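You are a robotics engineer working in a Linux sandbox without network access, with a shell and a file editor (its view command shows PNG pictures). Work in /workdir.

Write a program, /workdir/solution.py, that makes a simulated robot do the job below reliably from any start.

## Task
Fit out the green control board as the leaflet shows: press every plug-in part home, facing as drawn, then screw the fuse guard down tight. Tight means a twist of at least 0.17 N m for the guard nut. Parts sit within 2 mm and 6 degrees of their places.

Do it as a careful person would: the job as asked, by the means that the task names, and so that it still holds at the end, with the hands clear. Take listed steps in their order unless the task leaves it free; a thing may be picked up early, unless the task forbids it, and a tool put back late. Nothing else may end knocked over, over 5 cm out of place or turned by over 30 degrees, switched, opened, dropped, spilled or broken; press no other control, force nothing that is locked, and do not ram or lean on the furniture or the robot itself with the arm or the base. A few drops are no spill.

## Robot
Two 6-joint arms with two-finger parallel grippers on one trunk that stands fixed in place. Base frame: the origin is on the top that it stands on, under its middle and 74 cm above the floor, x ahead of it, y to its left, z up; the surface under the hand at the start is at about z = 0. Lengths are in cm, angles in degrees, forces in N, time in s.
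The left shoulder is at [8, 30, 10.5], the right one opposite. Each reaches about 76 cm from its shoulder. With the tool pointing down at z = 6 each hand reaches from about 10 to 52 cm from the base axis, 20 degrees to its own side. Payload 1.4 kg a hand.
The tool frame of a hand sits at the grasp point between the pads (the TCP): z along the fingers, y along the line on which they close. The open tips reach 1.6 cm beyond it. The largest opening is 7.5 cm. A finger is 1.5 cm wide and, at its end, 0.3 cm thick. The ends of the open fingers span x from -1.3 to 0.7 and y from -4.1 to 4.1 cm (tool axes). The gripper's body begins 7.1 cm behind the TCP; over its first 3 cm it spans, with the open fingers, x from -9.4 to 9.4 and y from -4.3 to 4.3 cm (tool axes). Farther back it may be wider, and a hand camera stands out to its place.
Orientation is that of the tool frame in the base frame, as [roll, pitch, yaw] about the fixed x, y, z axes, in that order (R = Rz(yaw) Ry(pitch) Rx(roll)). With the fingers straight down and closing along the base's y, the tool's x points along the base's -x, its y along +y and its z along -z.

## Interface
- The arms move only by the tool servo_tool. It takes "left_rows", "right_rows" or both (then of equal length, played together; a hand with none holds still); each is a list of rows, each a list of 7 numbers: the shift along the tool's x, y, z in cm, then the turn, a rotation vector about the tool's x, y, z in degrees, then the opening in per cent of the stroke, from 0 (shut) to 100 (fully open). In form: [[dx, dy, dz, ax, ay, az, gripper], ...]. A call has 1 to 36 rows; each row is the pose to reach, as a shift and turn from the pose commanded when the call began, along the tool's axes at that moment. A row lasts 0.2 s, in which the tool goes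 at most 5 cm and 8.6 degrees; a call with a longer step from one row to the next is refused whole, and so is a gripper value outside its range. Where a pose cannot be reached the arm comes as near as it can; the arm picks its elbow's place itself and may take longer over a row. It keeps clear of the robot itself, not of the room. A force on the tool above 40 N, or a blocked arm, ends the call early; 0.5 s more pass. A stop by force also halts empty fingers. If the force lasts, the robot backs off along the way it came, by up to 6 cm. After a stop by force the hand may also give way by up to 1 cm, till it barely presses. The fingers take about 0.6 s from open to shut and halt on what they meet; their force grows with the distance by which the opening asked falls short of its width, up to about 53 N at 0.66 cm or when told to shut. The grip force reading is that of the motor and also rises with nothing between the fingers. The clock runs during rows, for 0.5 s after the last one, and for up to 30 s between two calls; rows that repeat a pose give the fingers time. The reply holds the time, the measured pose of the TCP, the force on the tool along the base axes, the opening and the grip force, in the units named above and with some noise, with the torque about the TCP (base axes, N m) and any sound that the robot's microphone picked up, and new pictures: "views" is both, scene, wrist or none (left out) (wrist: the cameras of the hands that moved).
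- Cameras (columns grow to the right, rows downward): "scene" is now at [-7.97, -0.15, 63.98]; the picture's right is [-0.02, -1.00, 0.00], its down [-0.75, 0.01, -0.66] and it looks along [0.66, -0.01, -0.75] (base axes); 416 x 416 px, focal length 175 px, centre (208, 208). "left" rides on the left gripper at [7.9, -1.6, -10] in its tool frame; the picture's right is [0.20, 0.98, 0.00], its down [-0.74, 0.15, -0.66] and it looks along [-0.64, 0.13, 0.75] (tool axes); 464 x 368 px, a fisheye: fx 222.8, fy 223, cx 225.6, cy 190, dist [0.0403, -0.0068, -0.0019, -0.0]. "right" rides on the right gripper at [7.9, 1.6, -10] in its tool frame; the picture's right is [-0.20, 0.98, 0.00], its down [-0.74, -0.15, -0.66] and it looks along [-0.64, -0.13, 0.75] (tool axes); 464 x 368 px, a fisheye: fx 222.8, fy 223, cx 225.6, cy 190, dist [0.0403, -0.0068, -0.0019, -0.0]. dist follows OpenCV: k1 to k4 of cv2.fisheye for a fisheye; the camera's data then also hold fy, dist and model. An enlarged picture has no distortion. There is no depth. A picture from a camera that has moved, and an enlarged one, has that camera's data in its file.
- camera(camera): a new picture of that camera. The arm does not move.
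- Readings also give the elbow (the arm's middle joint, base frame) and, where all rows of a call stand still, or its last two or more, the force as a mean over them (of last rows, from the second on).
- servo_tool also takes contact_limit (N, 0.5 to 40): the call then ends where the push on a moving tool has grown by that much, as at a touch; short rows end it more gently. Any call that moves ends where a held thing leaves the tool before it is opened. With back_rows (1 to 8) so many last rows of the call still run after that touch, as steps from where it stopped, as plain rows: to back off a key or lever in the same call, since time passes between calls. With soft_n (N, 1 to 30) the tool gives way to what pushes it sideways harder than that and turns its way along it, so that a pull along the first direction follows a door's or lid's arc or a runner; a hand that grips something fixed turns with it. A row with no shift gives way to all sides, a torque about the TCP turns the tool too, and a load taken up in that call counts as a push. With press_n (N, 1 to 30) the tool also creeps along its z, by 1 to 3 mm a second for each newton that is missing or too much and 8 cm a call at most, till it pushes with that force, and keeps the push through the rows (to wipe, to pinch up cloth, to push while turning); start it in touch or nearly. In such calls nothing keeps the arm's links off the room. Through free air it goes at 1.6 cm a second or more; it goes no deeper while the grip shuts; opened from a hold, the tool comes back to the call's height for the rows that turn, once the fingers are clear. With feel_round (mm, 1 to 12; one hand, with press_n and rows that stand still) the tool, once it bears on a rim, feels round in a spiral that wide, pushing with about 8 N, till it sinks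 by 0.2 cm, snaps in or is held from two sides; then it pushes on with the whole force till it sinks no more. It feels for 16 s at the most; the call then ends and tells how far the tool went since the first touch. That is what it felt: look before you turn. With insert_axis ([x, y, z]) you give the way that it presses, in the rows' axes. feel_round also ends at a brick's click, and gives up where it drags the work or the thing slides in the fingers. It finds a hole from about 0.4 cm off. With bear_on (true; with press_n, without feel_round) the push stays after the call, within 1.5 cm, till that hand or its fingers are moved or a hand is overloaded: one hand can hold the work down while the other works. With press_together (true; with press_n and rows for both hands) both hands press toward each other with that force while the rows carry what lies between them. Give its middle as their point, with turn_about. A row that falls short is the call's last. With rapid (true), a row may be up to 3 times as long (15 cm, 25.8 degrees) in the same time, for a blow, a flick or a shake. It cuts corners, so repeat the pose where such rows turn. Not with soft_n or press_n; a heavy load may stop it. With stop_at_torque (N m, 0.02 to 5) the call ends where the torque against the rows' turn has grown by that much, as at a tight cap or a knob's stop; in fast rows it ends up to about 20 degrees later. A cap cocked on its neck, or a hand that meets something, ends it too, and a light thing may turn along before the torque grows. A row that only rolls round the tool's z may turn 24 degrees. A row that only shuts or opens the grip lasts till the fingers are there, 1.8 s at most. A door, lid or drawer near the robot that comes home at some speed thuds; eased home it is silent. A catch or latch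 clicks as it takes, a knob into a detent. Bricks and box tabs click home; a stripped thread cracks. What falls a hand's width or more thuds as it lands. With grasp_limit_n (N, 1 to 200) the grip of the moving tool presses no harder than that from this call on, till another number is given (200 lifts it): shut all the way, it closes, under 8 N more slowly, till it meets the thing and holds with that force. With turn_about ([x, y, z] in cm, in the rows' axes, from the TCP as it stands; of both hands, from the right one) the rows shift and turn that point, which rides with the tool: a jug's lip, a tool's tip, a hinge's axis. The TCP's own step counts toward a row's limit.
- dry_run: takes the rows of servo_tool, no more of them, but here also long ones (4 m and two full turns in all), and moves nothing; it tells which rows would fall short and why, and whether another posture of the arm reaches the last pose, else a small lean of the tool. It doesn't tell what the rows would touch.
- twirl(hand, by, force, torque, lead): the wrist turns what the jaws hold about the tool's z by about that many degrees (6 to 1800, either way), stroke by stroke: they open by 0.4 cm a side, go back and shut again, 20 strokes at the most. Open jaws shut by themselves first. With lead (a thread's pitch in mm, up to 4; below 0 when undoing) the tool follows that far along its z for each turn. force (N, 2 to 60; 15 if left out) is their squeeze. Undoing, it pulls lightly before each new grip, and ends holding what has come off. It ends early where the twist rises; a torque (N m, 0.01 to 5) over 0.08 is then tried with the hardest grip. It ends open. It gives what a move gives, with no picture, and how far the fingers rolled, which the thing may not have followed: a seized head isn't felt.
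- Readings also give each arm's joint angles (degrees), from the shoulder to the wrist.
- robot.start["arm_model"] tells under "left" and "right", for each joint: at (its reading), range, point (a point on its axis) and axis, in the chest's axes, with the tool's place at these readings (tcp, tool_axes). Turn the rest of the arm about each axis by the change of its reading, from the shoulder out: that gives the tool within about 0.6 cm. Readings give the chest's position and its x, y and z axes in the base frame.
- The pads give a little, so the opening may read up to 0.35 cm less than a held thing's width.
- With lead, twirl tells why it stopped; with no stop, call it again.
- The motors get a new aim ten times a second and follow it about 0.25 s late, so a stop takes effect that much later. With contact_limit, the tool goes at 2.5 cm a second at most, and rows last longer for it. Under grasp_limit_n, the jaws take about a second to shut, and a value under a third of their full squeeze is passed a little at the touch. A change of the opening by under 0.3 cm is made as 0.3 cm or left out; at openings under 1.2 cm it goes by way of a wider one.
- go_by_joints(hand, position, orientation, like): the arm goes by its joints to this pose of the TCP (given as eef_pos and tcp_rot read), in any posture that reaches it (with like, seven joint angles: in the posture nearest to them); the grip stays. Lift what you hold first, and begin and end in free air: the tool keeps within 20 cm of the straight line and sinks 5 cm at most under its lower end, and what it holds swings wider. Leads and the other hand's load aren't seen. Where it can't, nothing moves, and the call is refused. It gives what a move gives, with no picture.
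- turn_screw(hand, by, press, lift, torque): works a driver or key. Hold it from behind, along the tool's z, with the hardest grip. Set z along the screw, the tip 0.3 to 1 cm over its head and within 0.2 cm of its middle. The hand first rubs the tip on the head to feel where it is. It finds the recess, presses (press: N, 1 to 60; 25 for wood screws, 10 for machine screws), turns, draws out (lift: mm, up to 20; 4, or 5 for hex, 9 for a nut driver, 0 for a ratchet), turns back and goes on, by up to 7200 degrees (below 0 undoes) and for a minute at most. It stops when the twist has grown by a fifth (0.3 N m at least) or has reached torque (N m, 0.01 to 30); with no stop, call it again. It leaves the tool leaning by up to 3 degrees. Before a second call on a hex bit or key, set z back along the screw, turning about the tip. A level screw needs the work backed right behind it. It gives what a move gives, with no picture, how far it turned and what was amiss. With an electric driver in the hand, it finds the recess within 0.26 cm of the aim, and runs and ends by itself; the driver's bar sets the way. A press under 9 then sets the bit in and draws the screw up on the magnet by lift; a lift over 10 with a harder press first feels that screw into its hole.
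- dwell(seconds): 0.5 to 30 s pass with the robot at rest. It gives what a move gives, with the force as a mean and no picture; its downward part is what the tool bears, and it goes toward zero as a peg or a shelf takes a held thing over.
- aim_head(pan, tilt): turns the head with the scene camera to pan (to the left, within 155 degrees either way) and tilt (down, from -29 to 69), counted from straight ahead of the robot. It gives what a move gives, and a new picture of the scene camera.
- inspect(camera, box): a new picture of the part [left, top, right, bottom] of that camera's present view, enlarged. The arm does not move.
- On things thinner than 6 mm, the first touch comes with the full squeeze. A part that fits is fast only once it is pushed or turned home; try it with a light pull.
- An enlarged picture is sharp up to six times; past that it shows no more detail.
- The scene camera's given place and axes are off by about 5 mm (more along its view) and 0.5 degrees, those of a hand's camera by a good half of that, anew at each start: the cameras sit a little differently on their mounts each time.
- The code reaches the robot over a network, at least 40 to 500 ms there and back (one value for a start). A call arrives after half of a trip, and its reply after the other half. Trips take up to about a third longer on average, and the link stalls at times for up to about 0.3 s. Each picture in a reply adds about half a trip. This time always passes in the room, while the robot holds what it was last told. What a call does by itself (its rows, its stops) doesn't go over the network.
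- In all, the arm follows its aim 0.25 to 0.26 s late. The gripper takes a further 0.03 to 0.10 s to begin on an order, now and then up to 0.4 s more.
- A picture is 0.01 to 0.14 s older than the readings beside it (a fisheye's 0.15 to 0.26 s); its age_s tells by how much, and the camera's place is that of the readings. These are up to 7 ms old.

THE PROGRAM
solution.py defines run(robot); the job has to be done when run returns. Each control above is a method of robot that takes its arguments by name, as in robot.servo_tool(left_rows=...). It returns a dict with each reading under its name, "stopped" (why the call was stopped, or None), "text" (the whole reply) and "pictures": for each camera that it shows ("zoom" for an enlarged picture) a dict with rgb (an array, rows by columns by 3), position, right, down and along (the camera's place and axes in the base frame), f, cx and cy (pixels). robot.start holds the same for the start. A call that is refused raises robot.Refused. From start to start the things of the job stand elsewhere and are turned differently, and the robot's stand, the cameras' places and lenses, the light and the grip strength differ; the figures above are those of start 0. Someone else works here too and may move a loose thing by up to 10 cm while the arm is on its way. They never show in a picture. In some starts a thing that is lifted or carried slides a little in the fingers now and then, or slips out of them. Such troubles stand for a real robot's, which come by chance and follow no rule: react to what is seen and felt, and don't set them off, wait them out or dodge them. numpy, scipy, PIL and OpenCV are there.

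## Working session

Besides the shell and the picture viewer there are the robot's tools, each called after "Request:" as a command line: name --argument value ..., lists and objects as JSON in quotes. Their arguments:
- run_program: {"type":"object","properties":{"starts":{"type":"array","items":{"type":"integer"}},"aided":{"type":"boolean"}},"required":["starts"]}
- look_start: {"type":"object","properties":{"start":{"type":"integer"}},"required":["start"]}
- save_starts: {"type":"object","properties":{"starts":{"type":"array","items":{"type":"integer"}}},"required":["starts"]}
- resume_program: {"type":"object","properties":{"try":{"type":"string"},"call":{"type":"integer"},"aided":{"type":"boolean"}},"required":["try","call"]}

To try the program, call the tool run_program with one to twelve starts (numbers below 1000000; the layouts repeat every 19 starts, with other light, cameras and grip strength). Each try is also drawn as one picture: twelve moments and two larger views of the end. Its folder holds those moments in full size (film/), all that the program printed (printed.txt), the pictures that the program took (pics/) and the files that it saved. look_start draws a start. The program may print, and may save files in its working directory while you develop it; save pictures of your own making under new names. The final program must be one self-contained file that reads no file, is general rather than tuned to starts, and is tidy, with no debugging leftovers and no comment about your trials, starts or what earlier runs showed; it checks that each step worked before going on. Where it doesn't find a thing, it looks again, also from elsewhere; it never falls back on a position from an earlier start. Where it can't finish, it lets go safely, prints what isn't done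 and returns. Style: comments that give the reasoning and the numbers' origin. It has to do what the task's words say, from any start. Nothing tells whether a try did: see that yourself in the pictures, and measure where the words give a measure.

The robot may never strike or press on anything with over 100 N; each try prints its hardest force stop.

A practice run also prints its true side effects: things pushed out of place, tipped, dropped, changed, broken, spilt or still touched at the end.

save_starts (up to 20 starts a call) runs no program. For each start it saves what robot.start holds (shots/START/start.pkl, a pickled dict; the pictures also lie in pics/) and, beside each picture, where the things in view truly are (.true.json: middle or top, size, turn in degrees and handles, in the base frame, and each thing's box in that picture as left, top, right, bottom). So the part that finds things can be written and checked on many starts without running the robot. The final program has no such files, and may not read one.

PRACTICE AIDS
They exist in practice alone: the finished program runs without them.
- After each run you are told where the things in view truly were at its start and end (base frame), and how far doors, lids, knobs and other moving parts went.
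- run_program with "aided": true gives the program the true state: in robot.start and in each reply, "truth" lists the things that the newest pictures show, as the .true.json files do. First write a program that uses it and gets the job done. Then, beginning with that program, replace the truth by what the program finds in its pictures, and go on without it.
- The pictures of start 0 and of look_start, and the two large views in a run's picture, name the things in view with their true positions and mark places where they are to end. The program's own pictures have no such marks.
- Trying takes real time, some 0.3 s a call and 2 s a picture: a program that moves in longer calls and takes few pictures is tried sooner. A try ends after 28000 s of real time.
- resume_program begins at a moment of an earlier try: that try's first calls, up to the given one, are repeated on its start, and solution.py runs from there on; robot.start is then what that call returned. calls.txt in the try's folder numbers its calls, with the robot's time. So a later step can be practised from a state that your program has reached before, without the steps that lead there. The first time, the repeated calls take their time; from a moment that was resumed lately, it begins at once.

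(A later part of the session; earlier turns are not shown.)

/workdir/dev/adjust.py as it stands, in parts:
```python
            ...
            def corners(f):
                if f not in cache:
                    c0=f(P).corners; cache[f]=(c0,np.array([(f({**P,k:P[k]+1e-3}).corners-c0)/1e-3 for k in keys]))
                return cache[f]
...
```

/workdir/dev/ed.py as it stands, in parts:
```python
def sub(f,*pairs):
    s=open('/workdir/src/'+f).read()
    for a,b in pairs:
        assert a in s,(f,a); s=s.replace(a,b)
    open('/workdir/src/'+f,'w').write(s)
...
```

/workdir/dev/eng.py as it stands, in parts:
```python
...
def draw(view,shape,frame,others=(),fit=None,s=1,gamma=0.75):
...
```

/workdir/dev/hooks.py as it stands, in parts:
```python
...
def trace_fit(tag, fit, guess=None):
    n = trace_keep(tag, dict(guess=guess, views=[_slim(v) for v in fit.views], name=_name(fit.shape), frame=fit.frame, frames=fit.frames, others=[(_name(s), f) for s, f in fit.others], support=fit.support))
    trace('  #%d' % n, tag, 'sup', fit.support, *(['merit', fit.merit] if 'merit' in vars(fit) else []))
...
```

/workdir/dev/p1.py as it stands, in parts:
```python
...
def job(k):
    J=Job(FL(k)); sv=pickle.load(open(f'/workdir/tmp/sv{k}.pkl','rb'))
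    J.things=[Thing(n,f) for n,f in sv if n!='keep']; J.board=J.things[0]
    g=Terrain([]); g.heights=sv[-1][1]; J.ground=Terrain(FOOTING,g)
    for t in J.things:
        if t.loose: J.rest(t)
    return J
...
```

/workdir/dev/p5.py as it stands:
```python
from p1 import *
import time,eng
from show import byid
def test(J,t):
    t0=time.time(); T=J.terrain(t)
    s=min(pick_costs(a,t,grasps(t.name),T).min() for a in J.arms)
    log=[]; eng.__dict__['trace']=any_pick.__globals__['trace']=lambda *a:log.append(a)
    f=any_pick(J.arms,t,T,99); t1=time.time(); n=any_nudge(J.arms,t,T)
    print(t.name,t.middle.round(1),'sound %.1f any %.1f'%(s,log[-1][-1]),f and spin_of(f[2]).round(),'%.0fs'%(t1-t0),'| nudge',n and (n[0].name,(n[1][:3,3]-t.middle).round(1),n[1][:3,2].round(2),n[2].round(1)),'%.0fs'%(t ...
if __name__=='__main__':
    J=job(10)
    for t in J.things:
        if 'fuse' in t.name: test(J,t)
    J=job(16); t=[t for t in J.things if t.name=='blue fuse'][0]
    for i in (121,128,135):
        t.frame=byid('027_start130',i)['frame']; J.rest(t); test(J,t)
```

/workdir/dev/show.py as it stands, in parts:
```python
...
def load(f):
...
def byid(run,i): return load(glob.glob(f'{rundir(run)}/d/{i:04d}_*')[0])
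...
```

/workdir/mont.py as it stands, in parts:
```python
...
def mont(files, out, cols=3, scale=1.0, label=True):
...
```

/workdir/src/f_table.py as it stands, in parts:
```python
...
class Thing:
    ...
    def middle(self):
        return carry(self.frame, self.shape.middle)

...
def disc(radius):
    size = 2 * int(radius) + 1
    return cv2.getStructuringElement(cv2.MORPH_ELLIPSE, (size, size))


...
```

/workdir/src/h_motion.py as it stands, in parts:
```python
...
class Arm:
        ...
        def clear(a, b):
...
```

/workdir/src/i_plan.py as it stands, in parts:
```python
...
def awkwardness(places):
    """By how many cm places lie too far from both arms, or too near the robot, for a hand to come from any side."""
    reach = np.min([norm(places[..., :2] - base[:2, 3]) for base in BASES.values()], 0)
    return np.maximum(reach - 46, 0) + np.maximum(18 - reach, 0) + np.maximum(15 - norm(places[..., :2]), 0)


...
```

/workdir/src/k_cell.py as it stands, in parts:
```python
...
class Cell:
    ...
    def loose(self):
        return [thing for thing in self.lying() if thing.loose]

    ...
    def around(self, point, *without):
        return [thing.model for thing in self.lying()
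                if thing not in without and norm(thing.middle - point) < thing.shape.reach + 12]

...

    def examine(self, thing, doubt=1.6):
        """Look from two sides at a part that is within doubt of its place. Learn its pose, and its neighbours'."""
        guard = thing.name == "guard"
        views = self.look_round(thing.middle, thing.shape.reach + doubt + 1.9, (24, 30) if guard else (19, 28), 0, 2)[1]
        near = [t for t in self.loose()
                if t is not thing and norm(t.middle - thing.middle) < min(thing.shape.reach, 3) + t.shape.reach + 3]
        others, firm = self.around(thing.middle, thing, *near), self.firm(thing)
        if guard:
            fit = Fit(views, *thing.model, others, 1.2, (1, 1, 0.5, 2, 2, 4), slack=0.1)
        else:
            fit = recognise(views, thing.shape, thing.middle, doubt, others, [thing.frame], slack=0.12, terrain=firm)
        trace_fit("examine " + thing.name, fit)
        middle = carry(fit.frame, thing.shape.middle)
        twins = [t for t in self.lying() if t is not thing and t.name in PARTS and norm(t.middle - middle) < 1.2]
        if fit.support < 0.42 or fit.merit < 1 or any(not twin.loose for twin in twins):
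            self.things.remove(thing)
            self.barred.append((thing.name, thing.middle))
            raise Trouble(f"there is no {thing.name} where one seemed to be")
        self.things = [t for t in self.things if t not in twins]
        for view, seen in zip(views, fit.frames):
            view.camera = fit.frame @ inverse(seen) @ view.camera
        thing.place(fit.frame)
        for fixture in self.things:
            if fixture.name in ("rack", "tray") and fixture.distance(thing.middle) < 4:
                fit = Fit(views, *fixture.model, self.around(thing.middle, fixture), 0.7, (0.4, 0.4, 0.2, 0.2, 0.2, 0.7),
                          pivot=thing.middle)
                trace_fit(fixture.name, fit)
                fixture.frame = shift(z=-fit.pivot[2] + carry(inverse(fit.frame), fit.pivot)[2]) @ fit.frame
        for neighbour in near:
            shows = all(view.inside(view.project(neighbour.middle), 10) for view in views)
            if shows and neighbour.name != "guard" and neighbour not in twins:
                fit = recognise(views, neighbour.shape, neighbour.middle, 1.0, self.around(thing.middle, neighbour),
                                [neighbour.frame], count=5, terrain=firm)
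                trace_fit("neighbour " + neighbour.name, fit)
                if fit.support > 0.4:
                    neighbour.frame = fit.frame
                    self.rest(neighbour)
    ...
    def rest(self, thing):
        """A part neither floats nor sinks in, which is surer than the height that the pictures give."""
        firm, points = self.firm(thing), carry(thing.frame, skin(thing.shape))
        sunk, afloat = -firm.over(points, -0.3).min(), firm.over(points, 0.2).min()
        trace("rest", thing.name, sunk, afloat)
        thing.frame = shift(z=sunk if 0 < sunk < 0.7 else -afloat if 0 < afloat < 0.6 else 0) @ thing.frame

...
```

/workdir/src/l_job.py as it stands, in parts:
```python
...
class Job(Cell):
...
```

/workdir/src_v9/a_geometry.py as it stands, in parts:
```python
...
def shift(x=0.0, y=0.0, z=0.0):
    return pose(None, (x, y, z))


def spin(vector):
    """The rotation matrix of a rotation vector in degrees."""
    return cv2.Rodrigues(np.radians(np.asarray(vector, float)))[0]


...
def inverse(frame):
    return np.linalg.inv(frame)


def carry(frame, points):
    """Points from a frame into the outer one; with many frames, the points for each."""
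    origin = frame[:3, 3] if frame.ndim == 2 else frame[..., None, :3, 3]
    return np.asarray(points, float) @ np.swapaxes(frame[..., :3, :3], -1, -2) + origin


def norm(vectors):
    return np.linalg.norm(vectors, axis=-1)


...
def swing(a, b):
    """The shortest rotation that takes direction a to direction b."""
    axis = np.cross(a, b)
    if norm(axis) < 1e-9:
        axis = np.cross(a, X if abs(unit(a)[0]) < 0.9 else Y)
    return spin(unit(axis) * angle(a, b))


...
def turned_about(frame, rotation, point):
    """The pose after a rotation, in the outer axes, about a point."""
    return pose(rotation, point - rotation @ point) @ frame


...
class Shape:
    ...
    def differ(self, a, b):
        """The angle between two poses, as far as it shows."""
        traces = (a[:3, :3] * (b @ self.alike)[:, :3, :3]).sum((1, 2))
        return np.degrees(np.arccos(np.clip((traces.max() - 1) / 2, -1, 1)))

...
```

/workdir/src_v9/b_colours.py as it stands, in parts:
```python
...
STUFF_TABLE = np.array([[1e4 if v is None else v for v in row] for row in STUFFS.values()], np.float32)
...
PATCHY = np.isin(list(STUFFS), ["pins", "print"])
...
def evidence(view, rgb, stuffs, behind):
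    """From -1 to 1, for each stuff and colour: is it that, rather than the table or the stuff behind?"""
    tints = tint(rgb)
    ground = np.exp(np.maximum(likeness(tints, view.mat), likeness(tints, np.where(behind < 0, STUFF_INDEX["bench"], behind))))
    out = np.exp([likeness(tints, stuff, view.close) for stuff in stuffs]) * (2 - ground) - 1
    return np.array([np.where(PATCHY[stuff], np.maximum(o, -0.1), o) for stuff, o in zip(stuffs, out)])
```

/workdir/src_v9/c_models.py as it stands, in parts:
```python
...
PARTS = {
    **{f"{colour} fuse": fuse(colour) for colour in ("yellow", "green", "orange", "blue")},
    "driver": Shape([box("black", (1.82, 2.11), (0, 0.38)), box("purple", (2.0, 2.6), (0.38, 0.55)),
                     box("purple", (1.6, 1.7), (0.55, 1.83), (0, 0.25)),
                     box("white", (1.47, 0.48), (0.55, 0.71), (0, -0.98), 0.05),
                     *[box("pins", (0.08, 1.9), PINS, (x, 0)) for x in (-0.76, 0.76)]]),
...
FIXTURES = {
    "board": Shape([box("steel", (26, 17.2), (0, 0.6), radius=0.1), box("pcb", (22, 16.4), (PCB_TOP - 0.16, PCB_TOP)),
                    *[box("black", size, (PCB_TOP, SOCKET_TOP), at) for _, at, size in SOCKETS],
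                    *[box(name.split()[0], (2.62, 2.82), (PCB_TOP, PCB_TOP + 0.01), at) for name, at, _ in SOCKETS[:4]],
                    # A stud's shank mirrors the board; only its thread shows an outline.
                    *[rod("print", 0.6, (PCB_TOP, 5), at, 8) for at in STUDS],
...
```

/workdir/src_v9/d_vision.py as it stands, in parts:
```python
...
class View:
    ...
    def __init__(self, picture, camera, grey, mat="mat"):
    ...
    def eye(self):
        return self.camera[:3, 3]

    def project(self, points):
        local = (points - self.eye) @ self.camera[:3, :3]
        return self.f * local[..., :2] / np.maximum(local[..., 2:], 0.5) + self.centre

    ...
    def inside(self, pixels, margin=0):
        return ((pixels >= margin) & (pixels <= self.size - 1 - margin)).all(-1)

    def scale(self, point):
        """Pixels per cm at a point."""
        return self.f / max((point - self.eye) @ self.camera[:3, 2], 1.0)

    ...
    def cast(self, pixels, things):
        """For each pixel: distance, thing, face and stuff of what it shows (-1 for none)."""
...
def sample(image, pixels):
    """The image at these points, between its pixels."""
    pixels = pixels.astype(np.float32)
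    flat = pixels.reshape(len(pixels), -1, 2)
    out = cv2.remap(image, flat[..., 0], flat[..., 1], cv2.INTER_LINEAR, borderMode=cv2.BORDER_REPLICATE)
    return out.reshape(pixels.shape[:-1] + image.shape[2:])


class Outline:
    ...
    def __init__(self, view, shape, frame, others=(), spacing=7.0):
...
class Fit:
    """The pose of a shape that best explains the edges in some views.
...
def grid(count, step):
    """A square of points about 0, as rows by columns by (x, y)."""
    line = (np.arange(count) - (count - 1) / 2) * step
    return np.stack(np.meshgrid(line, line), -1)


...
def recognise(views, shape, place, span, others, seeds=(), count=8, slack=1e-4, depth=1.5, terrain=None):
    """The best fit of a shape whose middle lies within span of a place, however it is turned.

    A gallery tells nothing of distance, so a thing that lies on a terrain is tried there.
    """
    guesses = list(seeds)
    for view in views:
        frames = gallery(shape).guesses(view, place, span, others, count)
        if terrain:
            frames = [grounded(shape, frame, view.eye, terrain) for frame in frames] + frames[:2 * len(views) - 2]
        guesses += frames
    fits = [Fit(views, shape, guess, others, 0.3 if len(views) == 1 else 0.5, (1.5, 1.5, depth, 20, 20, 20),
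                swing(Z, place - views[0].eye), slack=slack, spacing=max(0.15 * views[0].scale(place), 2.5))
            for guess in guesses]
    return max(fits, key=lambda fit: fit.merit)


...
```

```bash
cd /workdir/dev; cat > /tmp/e.py <<'E'
from ed import *
sub('i_plan.py',('''    return np.maximum(reach - 46, 0) + np.maximum(18 - reach, 0) + np.maximum(15 - norm(places[..., :2]), 0)
''','''    return np.maximum([reach - 46, 18 - reach, 15 - norm(places[..., :2]), 5 - places[..., 0]], 0).sum(0)
'''))
E
PYTHONPATH=.:$PYTHONPATH python /tmp/e.py; cat > /tmp/t4.py <<'E'
from p5 import *
J=job(9); t=min((t for t in J.things if t.name=='nut'),key=lambda t:t.middle[0]); tray=[x for x in J.things if x.name=='tray'][0]
J.things=[x for x in J.things if not x.loose or x is t]
for i in (283,289,295):
    t.frame=byid('028_start161',i+2)['frame']; tray.frame=byid('028_start161',i+1)['frame']; J.rest(t); test(J,t)
good=byid('027_start130',75)['frame']; sh=PARTS['green fuse']
print(carry(good,sh.middle),good[:3,2])
for i in (61,66,95,100,105):
    d=byid('028_start168',i); V=d['views']
    f=Fit(V,sh,good,d['others'],0.5,(1.5,1.5,1.5,20,20,20),swing(Z,good[:3,3]-V[0].eye),slack=0.12)
    f0=Fit(V,sh,d['frame'],d['others'],0.5,(1.5,1.5,1.5,20,20,20),swing(Z,good[:3,3]-V[0].eye),slack=0.12)
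    print(i,'live %.2f %.2f'%(f0.support,f0.merit),d['frame'][:3,2].round(2),carry(d['frame'],sh.middle).round(2),'good %.2f %.2f'%(f.support,f.merit),f.frame[:3,2].round(2),carry(f.frame,sh.middle).round(2))
E
PYTHONPATH=.:$PYTHONPATH python /tmp/t4.py | sed 's/array//g'; sed -n '/^class Fit/,/^def recognise/p' ../src/d_vision.py
```

```text
nut [ 19.5 -32.3   1. ] sound inf any inf None 10s | nudge ('right', ([-0.1, -2.7,  0.9]), ([-0.1 ,  0.39, -0.92]), ([0.6, 4.4, 0. ])) 0s
nut [ 19.4 -32.2   1. ] sound inf any inf None 9s | nudge ('right', ([0.7, 2.2, 0.9]), ([ 0.01,  0.36, -0.93]), ([-1.3, -5. ,  0. ])) 0s
nut [ 19.4 -32.1   1. ] sound 8.9 any 10.2 [0. 0. 0.] 9s | nudge ('right', ([0.6, 2.2, 0.9]), ([-0.13,  0.26, -0.96]), ([-0.7, -5. ,  0. ])) 0s
[33.229 -0.489  1.926] [-0.004 -0.979  0.206]
61 live 0.41 2.81 [ 0.06  0.86 -0.5 ] [33.29 -1.    2.49] good 0.50 2.25 [-0.01 -0.95  0.31] [33.34 -0.33  2.12]
66 live 0.39 2.93 [-0.03  0.88 -0.48] [33.39 -1.04  2.45] good 0.44 2.14 [ 0.   -0.96  0.3 ] [33.34 -0.37  2.1 ]
95 live 0.45 2.57 [-0.18  0.96  0.21] [ 55.77 -38.64   1.76] good 0.00 0.00 [-0.   -0.98  0.21] [33.23 -0.49  1.93]
100 live 0.52 2.57 [-0.93 -0.09 -0.36] [ 55.77 -36.66   1.85] good 0.00 0.00 [-0.   -0.98  0.21] [33.23 -0.49  1.93]
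105 live 0.50 1.85 [-0.92 -0.05 -0.38] [ 55.72 -36.45   2.04] good 0.00 0.00 [-0.   -0.98  0.21] [33.23 -0.49  1.93]
class Fit:
    """The pose of a shape that best explains the edges in some views.

    The search starts reach (cm) wide and narrows to about a pixel. The guess also acts as a prior,
    with these spreads (cm, degrees) along the given axes. With slack (cm), each view may see the
    shape that much shifted, as the arm's place is known no better. support is the share of the
    shape's edges that the views bear out.
    """

    def __init__(self, views, shape, guess, others=(), reach=0.3, spread=(1, 1, 1, 15, 15, 15), axes=None,
                 pivot=None, slack=1e-4, spacing=7.0):
        frame, nudges = guess, np.zeros((len(views), 3))
        pivot = shape.middle if pivot is None else carry(inverse(guess), pivot)
        whiten = np.kron(np.eye(2), (np.eye(3) if axes is None else axes).T) / np.array(spread, float)[:, None]
        normal = prior = block_diag(whiten.T @ whiten, np.eye(nudges.size) / slack ** 2)
        widest = [max(reach * view.scale(carry(guess, pivot)), 3) for view in views]
        stages = 2 + int(np.log(max(widest) / 2.5) / np.log(1.8) + 0.3)
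        for stage, reaches in enumerate(np.geomspace(widest, np.full(len(views), 2.5), stages)):
            outlines = [Outline(v, shape, shift(*n) @ frame, others, spacing) for v, n in zip(views, nudges)]
            seen = [(i, outline) for i, outline in enumerate(outlines) if len(outline.points)]
            for i, outline in seen:
                outline.seek(shift(*nudges[i]) @ frame, reaches[i], stage == 0 and reaches[i] > 5)
            for narrowing in (0.6, 0.4, 0.28):
                point = carry(frame, pivot)
                drift = np.r_[point - carry(guess, pivot), spin_of(frame[:3, :3] @ guess[:3, :3].T), nudges.ravel()]
                normal, pull = prior.copy(), -prior @ drift
                for i, outline in seen:
                    miss, width = outline.misses(shift(*nudges[i]) @ frame), narrowing * reaches[i]
                    slopes = outline.slopes(frame, point)
                    slopes = np.hstack([slopes, np.kron(np.eye(len(views))[i], slopes[:, :3])])
                    # Neighbours on an edge err alike, so each counts as if it were good to 1.5 pixels only.
                    w = outline.weight * outline.trust / (1 + (miss / width) ** 2) ** 2 / max(1.5, 0.4 * width) ** 2
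                    normal += slopes.T * w @ slopes
                    pull += slopes.T @ (w * miss)
                step = np.linalg.solve(normal, pull)
                frame = shift(*step[:3]) @ turned_about(frame, spin(step[3:6]), point)
                nudges += step[6:].reshape(-1, 3)
        self.views, self.shape, self.others = views, shape, others
        self.frame, self.frames = frame, [shift(*nudge) @ frame for nudge in nudges]
        self.pivot, self.covariance = carry(frame, pivot), np.linalg.inv(normal)[:6, :6]
        self.count = sum(outline.weight @ outline.borne(self.frames[i]) for i, outline in seen)
        self.support = self.count / (sum(outline.weight.sum() for _, outline in seen) + 3)

    @cached_property
    def merit(self):
        """What speaks for the pose, in square cm a view: colours and edges that show, less those that don't."""
        total = 0.0
        for view, frame in zip(self.views, self.frames):
            middle = carry(frame, self.shape.middle)
            axes = swing(view.camera[:3, 2], middle - view.eye) @ view.camera[:3, :2]
            pixels = view.project(middle + grid(int(self.shape.reach / 0.04), 0.08).reshape(-1, 2) @ axes.T)
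            distance, _, _, stuff = view.cast(pixels, [(self.shape, frame)])
            pixels, distance, stuff = (a[(stuff >= 0) & view.inside(pixels, 2)] for a in (pixels, distance, stuff))
            beyond, _, _, behind = view.cast(pixels, self.others)
            shown = distance < beyond + 0.3
            if shown.any():
                colours = sample(view.rgb, pixels[shown])
                total += 0.08 ** 2 * evidence(view, colours, [stuff[shown]], behind[shown]).sum()
            outline = Outline(view, self.shape, frame, self.others, 0.08 * view.scale(middle))
            if len(outline.points):
                outline.seek(frame, 3)
                total += 0.08 * 0.3 * outline.weight @ (outline.borne(frame) - 0.3)
        return total / len(self.views)


def grid(count, step):
    """A square of points about 0, as rows by columns by (x, y)."""
    line = (np.arange(count) - (count - 1) / 2) * step
    return np.stack(np.meshgrid(line, line), -1)


def sought(views, shape, guess, others, spread, axes, worth, pivot=None):
    """The best of the fits that start from nine places round a guess, which together reach about 1.3 cm from it."""
    shifts = grid(3, 0.75).reshape(-1, 2) @ views[0].camera[:3, :2].T
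    return max((Fit(views, shape, shift(*by) @ guess, others, 0.55, spread, axes, None if pivot is None else pivot + by)
                for by in shifts), key=worth)


def edge_field(image, contrast):
    """Each edge as (cos, sin) of twice its direction, so that crossing edges cancel."""
    gx, gy = (cv2.Sobel(image, cv2.CV_32F, *d, scale=1 / 8) for d in ((1, 0), (0, 1)))
    strength = (gx * gx + gy * gy).sum(-1, keepdims=True)
    return np.stack([(gx * gx - gy * gy).sum(-1), 2 * (gx * gy).sum(-1)], -1) / (strength + contrast ** 2)


class Gallery:
    """Coarse pictures of a shape from all round, to find its pose where nothing is known of it."""

    CELL, FINE, SIDES, ROLLS = 0.2, 3, 200, 24

    def __init__(self, shape):
        self.shape, self.stuffs = shape, np.unique(shape.stuff)
        self.cells = int(2 * shape.reach / self.CELL) + 1
        k = np.arange(self.SIDES) + 0.5
        height, around = 1 - 2 * k / self.SIDES, k * np.pi * (3 - np.sqrt(5))
        flat = np.sqrt(1 - height ** 2)
        self.cameras = [swing(Z, d) for d in np.c_[flat * np.cos(around), flat * np.sin(around), height]]
        size = self.cells * self.FINE
        rays = unit(np.dstack([grid(size, self.CELL / self.FINE), np.full((size, size), 18.0)]).reshape(-1, 3))
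        pictures = []
        for camera in self.cameras:
            face = shape.cast(shape.middle - 18.0 * camera[:, 2], rays @ camera.T)[1].reshape(size, size)
            cover = ((shape.stuff[face][..., None] == self.stuffs) & (face >= 0)[..., None]).astype(np.float32)
            sharp = cover[..., ~PATCHY[self.stuffs]]
            shading = (0.15 * shape.planes[face, :3] * sharp.sum(-1, keepdims=True)).astype(np.float32)
            edges = edge_field(cv2.GaussianBlur(np.dstack([sharp, shading]), (0, 0), 0.8), 0.12)
            pictures.append(self.shrunk(np.dstack([cover, edges])).ravel())
        self.pictures = np.array(pictures)

    def shrunk(self, image):
        size = len(image) // self.FINE
        return image.reshape(size, self.FINE, size, self.FINE, -1).mean((1, 3))

    def guesses(self, view, place, span, others, count):
        """The best few distinct poses, with the shape's middle within span of a place."""
        camera = swing(view.camera[:3, 2], place - view.eye) @ view.camera[:3, :3]
        stride, steps = 1, int(span / self.CELL)
        if steps > 5:
            stride, steps = 2, steps // 2
        size = (self.cells + 2 * steps * stride) * self.FINE
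        pitch, wide = self.CELL / self.FINE, int(size * 1.42) // 2 * 2
        pixels = view.project(place + grid(wide, pitch) @ camera[:, :2].T)
        blur = max(0.4 * pitch * view.scale(place), 0.1)
        rgb = sample(cv2.GaussianBlur(view.rgb, (0, 0), blur), pixels)
        distance, _, _, behind = (np.kron(a.reshape(wide // 2, -1), np.ones((2, 2), int))
                                  for a in view.cast(pixels[::2, ::2].reshape(-1, 2), others))
        hidden = distance < norm(place - view.eye) - 1.2
        clear = view.inside(pixels, 2) & (cv2.dilate(hidden.astype(np.uint8), np.ones((5, 5))) == 0)
        # An edge counts three times as much as a cell of the right colour.
        edges = 3 * edge_field(np.sqrt(rgb + 0.03), 0.025)
        field = np.dstack([*evidence(view, rgb, self.stuffs, behind), edges]) * clear[..., None]
        field = [np.ascontiguousarray(f, np.float32) for f in np.moveaxis(field, -1, 0)]
        found = []
        for roll in np.arange(self.ROLLS) * 360 / self.ROLLS:
            points = grid(size, 1) @ spin(roll * Z)[:2, :2].T + (wide - 1) / 2
            turned = self.shrunk(np.dstack([sample(f, points) for f in field]))
            turned[..., -2:] = turned[..., -2:] @ spin(2 * roll * Z)[:2, :2]
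            windows = sliding_window_view(turned, (self.cells, self.cells), (0, 1))[::stride, ::stride]
            scores = self.pictures @ np.moveaxis(windows, 2, -1).reshape(-1, self.pictures.shape[1]).T
            offsets = grid(2 * steps + 1, stride * self.CELL).reshape(-1, 2)[scores.argmax(1)]
            found += [(score, side, roll, offset) for side, (score, offset) in enumerate(zip(scores.max(1), offsets))]
        frames = []
        for _, side, roll, offset in sorted(found, key=lambda f: -f[0])[:40 * count]:
            rolled = camera @ spin(roll * Z)
            frame = pose(rolled @ self.cameras[side].T, place + rolled[:, :2] @ offset) @ shift(*-self.shape.middle)
            if all(self.shape.differ(frame, other) > 24 for other in frames):
                frames.append(frame)
                if len(frames) == count:
                    break
        return frames


@lru_cache(None)
def gallery(shape):
    return Gallery(shape)


def grounded(shape, frame, eye, terrain):
    """The pose that looks the same from the eye, with the shape resting on the terrain."""
    shifts = np.outer(np.arange(-3, 3.01, 0.1), unit(carry(frame, shape.middle) - eye))
    over = terrain.over(carry(frame, skin(shape)) + shifts[:, None], -0.2).min(1)
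    return shift(*shifts[np.argmax(over <= 0)]) @ frame if over[0] > 0 >= over[-1] else frame


def recognise(views, shape, place, span, others, seeds=(), count=8, slack=1e-4, depth=1.5, terrain=None):
```

```bash
cd /workdir/dev; cat > /tmp/t4.py <<'E'
from show import *
good=byid('027_start130',75)['frame']; sh=PARTS['green fuse']; ims=[]
d=byid('028_start168',61); V=d['views']
for g in (good,d['frame']):
    f=Fit(V,sh,g,d['others'],0.5,(1.5,1.5,1.5,20,20,20),swing(Z,good[:3,3]-V[0].eye),slack=0.12)
    for v,fr in zip(V,f.frames): 
        im=draw(v,sh,fr,d['others']); c=v.project(carry(fr,sh.middle)).astype(int); ims.append(cv2.resize(im[max(c[1]-110,0):c[1]+110,max(c[0]-110,0):c[0]+110],(420,420)))
d=byid('028_start168',100)
for v,fr in zip(d['views'],d['frames']): ims.append(cv2.resize(draw(v,sh,fr,d['others']),(420,420)))
d=byid('027_start130',75); ims.append(cv2.resize(draw(d['views'][0],sh,d['frames'][0],d['others']),(420,420)))
mont(ims,'/workdir/tmp/a.png',4,1)
E
PYTHONPATH=.:$PYTHONPATH python /tmp/t4.py; sed -n '/^class View/,/^class Fit/p' ../src/d_vision.py
```

```text
class View:
    """An enlarged (pinhole) picture, the pose of its camera and the colour of the mat in it."""

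    def __init__(self, picture, camera, grey, mat="mat"):
        self.picture, self.camera, self.f, self.mat = picture, camera, picture["f"], STUFF_INDEX[mat]
        self.close = mat == "mat"
        self.centre = np.array([picture["cx"], picture["cy"]]) - 0.5
        self.rgb = cv2.GaussianBlur(picture["rgb"].astype(np.float32), (0, 0), 0.7) / np.float32(grey)
        self.size = np.array(self.rgb.shape[1::-1])
        # The root evens out the contrast of edges between dark and between bright things.
        self.tone = np.sqrt(self.rgb + 0.03)

    @property
    def eye(self):
        return self.camera[:3, 3]

    def project(self, points):
        local = (points - self.eye) @ self.camera[:3, :3]
        return self.f * local[..., :2] / np.maximum(local[..., 2:], 0.5) + self.centre

    def rays(self, pixels):
        flat = (np.asarray(pixels, float) - self.centre) / self.f
        return unit(np.concatenate([flat, np.ones_like(flat[..., :1])], -1)) @ self.camera[:3, :3].T

    def inside(self, pixels, margin=0):
        return ((pixels >= margin) & (pixels <= self.size - 1 - margin)).all(-1)

    def scale(self, point):
        """Pixels per cm at a point."""
        return self.f / max((point - self.eye) @ self.camera[:3, 2], 1.0)

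    def on_level(self, pixels, height=0.0):
        """Where the rays of these pixels meet a level plane."""
        rays = self.rays(pixels)
        return self.eye + rays * (height - self.eye[2]) / np.minimum(rays[..., 2:], -0.01)

    def cast(self, pixels, things):
        """For each pixel: distance, thing, face and stuff of what it shows (-1 for none)."""
        rays = self.rays(pixels)
        distance = np.full(len(rays), np.inf)
        which, face, stuff = np.full((3, len(rays)), -1)
        for i, (shape, frame) in enumerate(things):
            d, f = shape.cast(carry(inverse(frame), self.eye), rays @ frame[:3, :3])
            nearer = d < distance
            distance[nearer], which[nearer], face[nearer] = d[nearer], i, f[nearer]
            stuff[nearer] = shape.stuff[f[nearer]]
        return distance, which, face, stuff


def sample(image, pixels):
    """The image at these points, between its pixels."""
    pixels = pixels.astype(np.float32)
    flat = pixels.reshape(len(pixels), -1, 2)
    out = cv2.remap(image, flat[..., 0], flat[..., 1], cv2.INTER_LINEAR, borderMode=cv2.BORDER_REPLICATE)
    return out.reshape(pixels.shape[:-1] + image.shape[2:])


class Outline:
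    """Points on those edges of a shape that a view shows, with the stuff to either side."""

    def __init__(self, view, shape, frame, others=(), spacing=7.0):
        self.view = view
        eye = carry(inverse(frame), view.eye)
        front = shape.planes[:, :3] @ eye + shape.planes[:, 3] > 0
        edges = shape.edges[front[shape.edges[:, 2:]].any(1)]
        normals = shape.planes[edges[:, 2:], :3]
        rim = ~front[edges[:, 2:]].all(1)
        # The facets of a cylinder meet at a small angle and show only as its outline.
        keep = rim | ((normals[:, 0] * normals[:, 1]).sum(1) < 0.8)
        edges, normals, rim = edges[keep], normals[keep], rim[keep]
        ends = view.project(carry(frame, shape.corners[edges[:, :2]]))
        count = np.minimum(norm(ends[:, 1] - ends[:, 0]) / spacing + 0.6, 150).astype(int)
        which = np.repeat(np.arange(len(edges)), count)
        along = (np.arange(len(which)) - np.repeat(np.cumsum(count) - count, count) + 0.5) / count[which]
        edges, normals, rim = edges[which], normals[which], rim[which]
        start, run = shape.corners[edges[:, 0]], shape.corners[edges[:, 1]] - shape.corners[edges[:, 0]]
        points, radius = start + along[:, None] * run, shape.radius[edges[:, 2]]
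        pixels = view.project(carry(frame, points))
        keep = view.inside(pixels, 4) & (np.minimum(along, 1 - along) * norm(run) >= radius)
        keep &= (carry(frame, points) - view.eye) @ view.camera[:3, 2] > 2
        edges, normals, rim, points, radius, pixels, run, along = (
            a[keep] for a in (edges, normals, rim, points, radius, pixels, run, along))
        tangent = unit(view.project(carry(frame, points + 0.01 * unit(run))) - pixels)
        across = tangent[:, ::-1] * [1, -1]
        # What lies a little to each side tells whether the edge shows, and between which stuffs.
        sides = np.concatenate([pixels - 1.3 * across, pixels + 1.3 * across])
        distance, thing, face, stuff = (a.reshape(2, -1) for a in view.cast(sides, [(shape, frame), *others]))
        face = np.where(thing == 0, face, -1)
        own = (face == edges[:, 2]) | (face == edges[:, 3])
        own |= (thing == 0) & (np.abs(distance - norm(points - eye)) < 0.12)
        hidden = (distance < norm(points - eye) - 0.4) & ~own
        alike = (thing == 0).all(0) & (stuff[0] == stuff[1])
        flush = alike & ((shape.planes[face[0], :3] * shape.planes[face[1], :3]).sum(1) > 0.8)
        keep = own.any(0) & ~hidden.any(0) & ~flush & ~PATCHY[shape.stuff[edges[:, 2]]]
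        # A rounded edge shows inside the sharp one: where the ray grazes it, or halfway round.
        outward = normals.sum(1)
        graze = unit(np.cross(run, points - eye))
        graze *= np.sign((graze * outward).sum(1))[:, None]
        self.inset = (radius[:, None] * (np.where(rim[:, None], graze, unit(outward)) - outward))[keep]
        self.points, self.across = points[keep] + self.inset, across[keep]
        self.stuff = np.where(PATCHY[stuff], -1, stuff)[:, keep]
        self.edges, self.along, self.run = edges[keep], along[keep], unit(run[keep])
        self.weight = np.where(stuff[0] == stuff[1], np.where(radius > 0, 0.25, 0.4), 1.0)[keep]
        self.weight[(PATCHY[stuff] & (stuff >= 0)).any(0)[keep]] *= 0.3

    def seek(self, frame, reach, vote=False):
        """Search across each edge, this many pixels to either side, for the likeliest step in colour.

        With vote, the steps first agree on one shift of the whole outline, which keeps an edge from
        settling on a gleam or shadow that happens to be near.
        """
        view = self.view
        pixels = view.project(carry(frame, self.points))
        steps = np.arange(-int(reach) - 4, int(reach) + 5)
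        line = pixels[:, None] + steps[:, None] * self.across[:, None]
        aside = 1.5 * self.across[:, None, ::-1] * [1, -1]
        tone = (sample(view.tone, line - aside) + sample(view.tone, line) + sample(view.tone, line + aside)) / 3
        step = norm(tone[:, 2:] - tone[:, :-2])
        left, step, right = step[:, 2:-4], step[:, 3:-3], step[:, 4:-2]
        tints = tint(np.maximum(tone ** 2 - 0.03, 0))
        fit = 0
        for side, (near, far) in enumerate([(slice(1, -7), slice(7, -1)), (slice(7, -1), slice(1, -7))]):
            known = self.stuff[side] >= 0
            like = np.maximum(likeness(tints, self.stuff[side][:, None], view.close), -3)
            # Where nothing is known behind an outline, the stuff should at least end there.
            ends = (self.stuff[1 - side] < 0)[:, None] * -0.4 * (like[:, far] + 3)
            fit = fit + known[:, None] * (like[:, near] + ends)
        steps = steps[4:-4]
        peak = (step >= left) & (step >= right) & (step >= 0.014) & view.inside(line[:, 4:-4], 2)
        trust = peak * np.minimum(step / 0.05, 1) * np.exp(0.6 * fit)
        away = steps / reach
        if vote:
            votes = cv2.dilate(np.float32(trust * np.sqrt(np.minimum(step, 0.25))), np.ones((1, 2 * int(reach / 8) + 1)))
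            shifts = grid(17, int(reach) / 8).reshape(-1, 2)
            shifts = shifts[norm(shifts) <= int(reach)]
            columns = np.rint(self.across @ shifts.T).astype(int) + int(reach)
            tally = self.weight @ np.take_along_axis(cv2.blur(votes, (2 * int(reach / 12) + 1, 1)), columns, 1)
            agreed = shifts[(tally * (1 - 0.15 * (norm(shifts) / reach) ** 2)).argmax()]
            away = 2 * (steps - (self.across @ agreed)[:, None]) / reach
        score = np.where(peak, np.log(np.minimum(step, 0.25) + 0.01) + fit - 1.5 * away ** 2, -np.inf)
        best = np.arange(len(score)), score.argmax(1)
        bend = left[best] - 2 * step[best] + right[best]
        offset = steps[best[1]] + np.clip(0.5 * (left[best] - right[best]) / np.minimum(bend, -1e-6), -0.5, 0.5)
        self.found = pixels + offset[:, None] * self.across
        self.trust = trust[best]

    def misses(self, frame):
        return ((self.found - self.view.project(carry(frame, self.points))) * self.across).sum(1)

    def borne(self, frame):
        """From 0 to 1: how well the picture bears each point out."""
        return np.minimum(2 * self.trust, 1) * np.exp(-(self.misses(frame) / 2.0) ** 2)

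    def slopes(self, frame, pivot):
        """How each point moves across its edge for a shift (cm) and a turn (degrees) about the pivot."""
        view, points = self.view, carry(frame, self.points)
        local = (points - view.eye) @ view.camera[:3, :3]
        deep = -(self.across * local[:, :2]).sum(1) / local[:, 2]
        pull = np.column_stack([self.across, deep]) * (view.f / local[:, 2:]) @ view.camera[:3, :3].T
        return np.hstack([pull, np.radians(np.cross(points - pivot, pull))])


class Fit:
```

View /workdir/tmp/a.png

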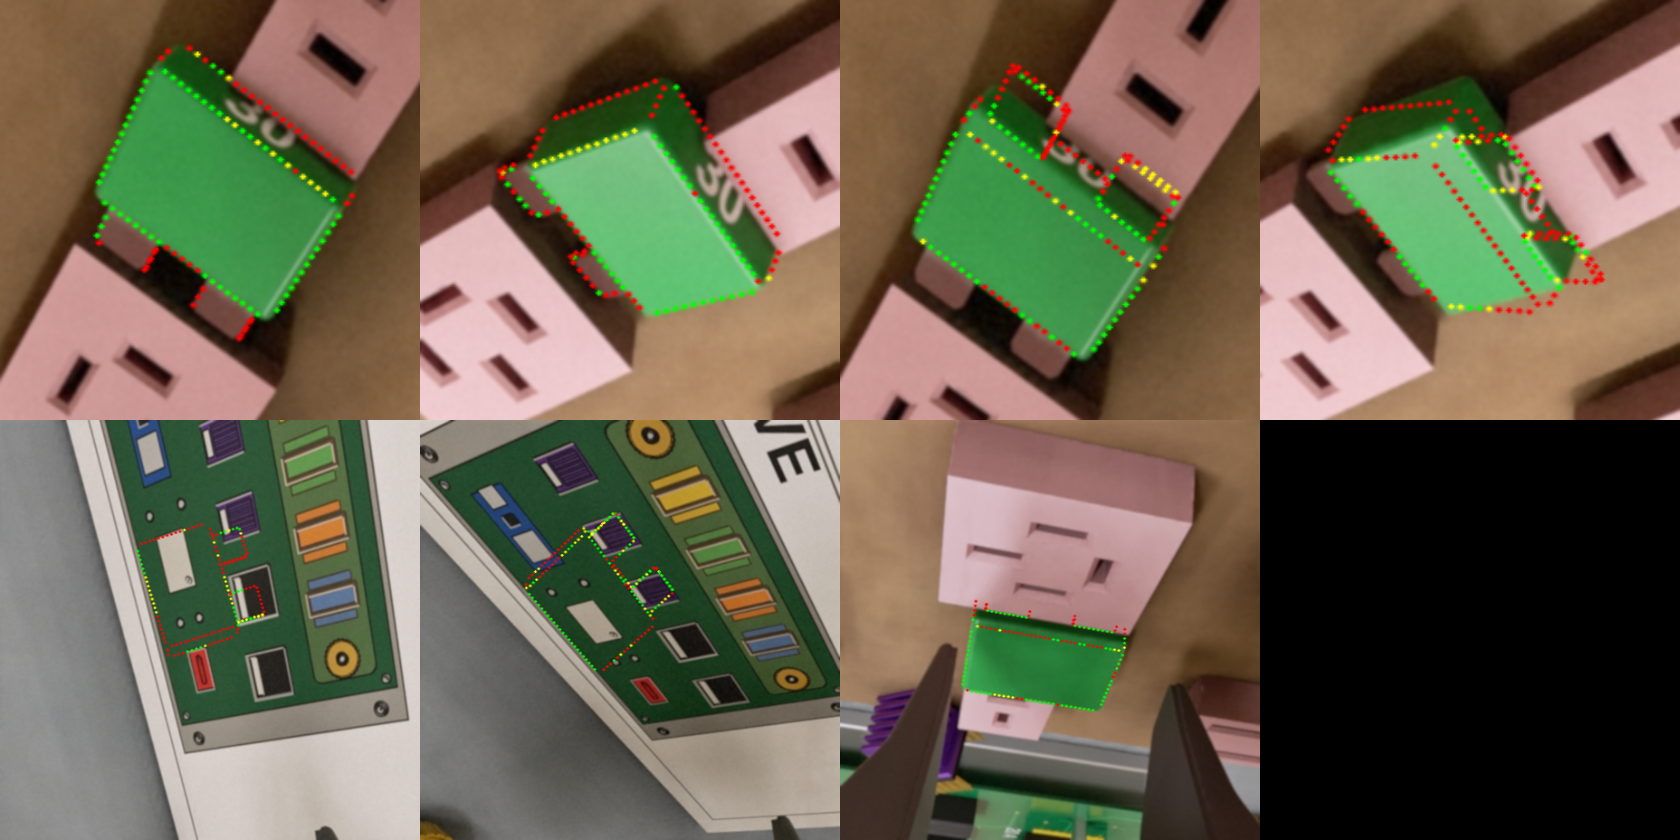

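```bash
cd /workdir/dev; cat > /tmp/e.py <<'E'
from ed import *
sub('d_vision.py',('''        """What speaks for the pose, in square cm a view: colours and edges that show, less those that don't."""
        total = 0.0
''','''        """What speaks for the pose, in square cm a view: colours and edges that show, less those that don't.

        The shape's own bright colours count against it where they go on beyond its outline.
        """
        total, cells = 0.0, int((self.shape.reach + 0.4) / 0.04)
        vivid = [stuff for stuff in np.unique(self.shape.stuff) if STUFF_TABLE[stuff, 2] > 0.4 and not PATCHY[stuff]]
'''),
('''grid(int(self.shape.reach / 0.04), 0.08)''','''grid(cells, 0.08)'''),
('''            pixels, distance, stuff = (a[(stuff >= 0) & view.inside(pixels, 2)] for a in (pixels, distance, stuff))
''','''            near, wide = (cv2.dilate(np.uint8(stuff >= 0).reshape(cells, -1), disc(r)).ravel() > 0 for r in (1, 7))
            round_it = pixels[wide & ~near & view.inside(pixels, 2)]
            if vivid and len(round_it):
                spill = evidence(view, sample(view.rgb, round_it), vivid, view.cast(round_it, self.others)[3])
                total -= SPILL * 0.08 ** 2 * np.maximum(spill.max(0), 0).sum()
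            pixels, distance, stuff = (a[(stuff >= 0) & view.inside(pixels, 2)] for a in (pixels, distance, stuff))
'''),('''class Fit:''','''SPILL = 1.5


class Fit:'''))
E
PYTHONPATH=.:$PYTHONPATH python /tmp/e.py; cat > /tmp/t5.py <<'E'
from show import *
G=Fit.__init__.__globals__
def merit(d,sp):
    G['SPILL']=sp; f=Fit.__new__(Fit); f.views,f.shape,f.others,f.frames=d['views'],d['shape'],d['others'],d['frames']; return f.merit
from collections import defaultdict
S=defaultdict(list)
for f in sorted(glob.glob('/workdir/runs/02[678]*/d/*_examine*')+glob.glob('/workdir/runs/028*/d/*_follow*')[::3]+glob.glob('/workdir/runs/028*/d/*_seated*')):
    d=load(f)
    if d['shape'] in (PARTS['relay'],PARTS['radio'],PARTS['standoff']): continue
    a,b=merit(d,0),merit(d,1); kind=os.path.basename(f).split('_',1)[1][:-4]
    S[kind.split('_')[0]].append(a-b)
    if a-b>0.45 and a>0.5: print(f[14:26],os.path.basename(f)[:-4],'sup %.2f merit %.2f spill %.2f'%(d['support'],a,a-b))
for k,v in S.items(): print(k,len(v),np.percentile(v,[50,80,90,97]).round(2))
E
PYTHONPATH=.:$PYTHONPATH python /tmp/t5.py
```

```text
026_start109 0255_examine_guard sup 0.87 merit 55.54 spill 0.73
027_start125 0288_examine_guard sup 0.90 merit 47.91 spill 0.52
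027_start127 0248_examine_guard sup 0.83 merit 55.89 spill 1.28
028_start159 0038_examine_orange_fuse sup 0.82 merit 7.51 spill 0.49
028_start161 0069_examine_orange_fuse sup 0.85 merit 8.59 spill 0.50
028_start161 0246_examine_guard sup 0.87 merit 48.41 spill 1.11
028_start162 0355_examine_guard sup 0.87 merit 52.70 spill 0.82
028_start162 0357_follow_guard sup 0.87 merit 52.71 spill 0.81
028_start162 0363_follow_guard sup 0.77 merit 52.60 spill 0.84
028_start162 0366_seated sup 0.81 merit 45.18 spill 0.77
028_start168 0078_examine_green_fuse sup 0.38 merit 2.61 spill 1.36
028_start168 0095_examine_green_fuse sup 0.49 merit 2.62 spill 1.06
028_start168 0100_examine_green_fuse sup 0.46 merit 2.45 spill 1.94
028_start168 0101_follow_green_fuse sup 0.47 merit 2.50 spill 1.93
028_start168 0105_examine_green_fuse sup 0.47 merit 1.55 spill 1.45
028_start168 0110_examine_green_fuse sup 0.43 merit 1.37 spill 0.66
028_start168 0115_examine_green_fuse sup 0.51 merit 2.91 spill 1.09
028_start168 0120_examine_green_fuse sup 0.57 merit 1.61 spill 0.51
028_start168 0130_examine_green_fuse sup 0.44 merit 2.23 spill 0.84
028_start168 0131_follow_green_fuse sup 0.48 merit 2.31 spill 0.82
examine 177 [0.01 0.1  0.39 1.08]
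follow 121 [0.   0.09 0.2  0.58]
seated 11 [0.01 0.17 0.22 0.61]
```

```bash
cd /workdir/dev; cat > /tmp/e.py <<'E'
from ed import *
sub('d_vision.py',('''SPILL = 1.5


class Fit:''','''class Fit:'''),('SPILL * 0.08','2 * 0.08'),
('''            near, wide = (cv2.dilate(np.uint8(stuff >= 0).reshape(cells, -1), disc(r)).ravel() > 0 for r in (1, 7))
''','''            blur = max(35 / view.scale(middle), 1)
            near, wide = (cv2.dilate(np.uint8(stuff >= 0).reshape(cells, -1), disc(r)).ravel() > 0 for r in (blur, 7))
'''),
('''    fits = [Fit(views, shape, guess, others, 0.3 if len(views) == 1 else 0.5, (1.5, 1.5, depth, 20, 20, 20),
                swing(Z, place - views[0].eye), slack=slack, spacing=max(0.15 * views[0].scale(place), 2.5))
            for guess in guesses]
    return max(fits, key=lambda fit: fit.merit)
''','''
    def best(frames):
        return max((Fit(views, shape, frame, others, 0.3 if len(views) == 1 else 0.5, (1.5, 1.5, depth, 20, 20, 20),
                        swing(Z, place - views[0].eye), slack=slack, spacing=max(0.15 * views[0].scale(place), 2.5))
                    for frame in frames), key=lambda fit: fit.merit + 3 * fit.support * (len(views) > 1))

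    fit = best(guesses)
    if len(views) > 1 and fit.support < 0.7:
        # The body may have been found, but with its pins on the wrong side.
        body = shape.solids[0].corners.mean(0)
        turns = [turned_about(np.eye(4), spin(angle * axis), body) for angle in (90, 180, 270) for axis in (X, Y)]
        fit = best([fit.frame, *fit.frame @ np.array(turns)])
    return fit
'''))
sub('k_cell.py',('''        near = [t for t in self.loose()
''','''        self.align(views, thing.middle)
        near = [t for t in self.loose()
'''),('''        for fixture in self.things:
            if fixture.name in ("rack", "tray") and fixture.distance(thing.middle) < 4:
                fit = Fit(views, *fixture.model, self.around(thing.middle, fixture), 0.7, (0.4, 0.4, 0.2, 0.2, 0.2, 0.7),
                          pivot=thing.middle)
                trace_fit(fixture.name, fit)
                fixture.frame = shift(z=-fit.pivot[2] + carry(inverse(fit.frame), fit.pivot)[2]) @ fit.frame
''',''),
('''    def examine(self, thing, doubt=1.6):''','''    def align(self, views, point):
        """Make close views and the fixtures near a point agree. The board is fixed, and all lie flat on the table."""
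        for fixture in self.things:
            if fixture.name in FIXTURES and fixture.distance(point) < 4:
                fit = Fit(views, *fixture.model, self.around(point, fixture), 0.7, (0.4, 0.4, 0.3, 0.2, 0.2, 0.7),
                          pivot=point, slack=0.12)
                trace_fit(fixture.name, fit)
                if fit.support > 0.4:
                    if fixture is not self.board:
                        fixture.frame = shift(z=point[2] - fit.pivot[2]) @ fit.frame
                    for view, seen in zip(views, fit.frames):
                        view.camera = fixture.frame @ inverse(seen) @ view.camera

    def examine(self, thing, doubt=1.6):'''))
E
PYTHONPATH=.:$PYTHONPATH python /tmp/e.py; cat > x1.py <<'E'
# replay examine records
from show import *
from p1 import job
import time
J=job(10); NAME={id(s):n for n,s in {**PARTS,**FIXTURES}.items()}; log=[]
G=Job.examine.__globals__; G['trace_fit']=lambda tag,fit,*a:log.append((tag,fit))
rng=np.random.default_rng(0)
F=sorted(glob.glob('/workdir/runs/02[678]*/d/*_examine*'))
for f in F[int(sys.argv[1])::2]:
    d=load(f); sh=d['shape']
    if sh is PARTS['guard']: continue
    J.things=[Thing(NAME[id(s)],fr) for s,fr in d['others'] if id(s) in NAME]
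    for t in J.things: t.loose=False
    J.board=next((t for t in J.things if t.name=='board'),None)
    mid=carry(d['frame'],sh.middle)
    if not any(t.name in FIXTURES and t.distance(mid)<4 for t in J.things) and d['support']>0.7: continue
    t=Thing(NAME[id(sh)],shift(*rng.normal(size=2)*0.4)@turned_about(d['frame'],Rotation.random(random_state=1).as_matrix(),mid)); J.things.append(t)
    J.look_round=lambda *a:(None,d['views']); log.clear(); t0=time.time()
    try: J.examine(t); ok='ok'
    except Trouble as e: ok='NO'
    fit=[x for g,x in log if g.startswith('examine')][0]; fx=[round(x.support,2) for g,x in log if g in FIXTURES]
    dif=sh.differ(fit.frame,d['frame']); dd=norm(carry(fit.frame,sh.middle)-mid)
    if dif>8 or dd>0.5 or (ok=='NO')!=(d['support']<0.42) or fit.support<d['support']-0.08: print(f[14:26],os.path.basename(f)[:-4],'live %.2f now %.2f m %.1f %s dif %.0f %.2f'%(d['support'],fit.support,fit.merit,ok,dif,dd),*fx,flush=True)
E
(python x1.py 0 > ../tmp/o1.txt 2>&1 & python x1.py 1 > ../tmp/o2.txt 2>&1; wait); cat ../tmp/o1.txt ../tmp/o2.txt | sort | cut -c1-120
```

```text
026_start103 0050_examine_green_fuse live 0.83 now 0.82 m 7.4 ok dif 0 0.51 0.7
027_start124 0031_examine_orange_fuse live 0.19 now 0.22 m -2.6 NO dif 155 0.71
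027_start124 0100_examine_blue_fuse live 0.16 now 0.23 m -3.0 NO dif 19 2.21 0.8
027_start125 0165_examine_relay live 0.26 now 0.90 m 10.9 ok dif 62 0.49
027_start127 0138_examine_relay live 0.80 now 0.72 m 8.8 ok dif 90 0.29 0.74 0.6
027_start130 0065_examine_green_fuse live 0.49 now 0.43 m -0.4 NO dif 1 0.09 0.63
027_start130 0095_examine_orange_fuse live 0.00 now 0.00 m -3.5 NO dif 31 1.37
027_start130 0139_examine_blue_fuse live 0.52 now 0.54 m 0.9 NO dif 4 0.50
027_start130 0148_examine_blue_fuse live 0.00 now 0.00 m -4.0 NO dif 165 2.52
028_start161 0156_examine_driver live 0.81 now 0.80 m 6.5 ok dif 1 0.54 0.71
028_start161 0315_examine_nut live 0.39 now 0.37 m -1.3 NO dif 5 0.73 0.87
028_start161 0328_examine_nut live 0.33 now 0.79 m 4.7 ok dif 83 2.91
028_start168 0061_examine_green_fuse live 0.42 now 0.43 m 3.1 ok dif 7 0.36 0.53
028_start168 0066_examine_green_fuse live 0.41 now 0.44 m 3.2 ok dif 1 0.22 0.5
028_start168 0072_examine_green_fuse live 0.60 now 0.58 m -0.1 NO dif 112 0.96 0.84
028_start168 0074_examine_green_fuse live 0.33 now 0.42 m -0.6 NO dif 150 0.20 0.78
028_start168 0076_examine_green_fuse live 0.15 now 0.24 m -2.8 NO dif 149 2.91
028_start168 0078_examine_green_fuse live 0.38 now 0.44 m 0.3 NO dif 40 1.61
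028_start168 0082_examine_green_fuse live 0.33 now 0.42 m -1.4 NO dif 108 3.62 0.82
028_start168 0085_examine_green_fuse live 0.43 now 0.55 m -0.2 NO dif 114 0.70 0.83
028_start168 0088_examine_green_fuse live 0.27 now 0.50 m 0.2 NO dif 47 1.07 0.67
028_start168 0091_examine_green_fuse live 0.39 now 0.56 m 3.1 ok dif 26 0.21 0.56
028_start168 0095_examine_green_fuse live 0.49 now 0.55 m 1.2 ok dif 103 0.98
028_start168 0100_examine_green_fuse live 0.46 now 0.41 m -0.5 NO dif 19 1.17
028_start168 0105_examine_green_fuse live 0.47 now 0.44 m -0.4 NO dif 172 0.66
028_start168 0110_examine_green_fuse live 0.43 now 0.62 m 1.2 ok dif 96 0.83
028_start168 0115_examine_green_fuse live 0.51 now 0.52 m 1.2 ok dif 43 0.75
028_start168 0120_examine_green_fuse live 0.57 now 0.43 m 0.3 NO dif 15 1.06
028_start168 0125_examine_green_fuse live 0.58 now 0.58 m 1.0 NO dif 0 0.03
028_start168 0130_examine_green_fuse live 0.44 now 0.48 m 0.9 NO dif 174 1.01
```

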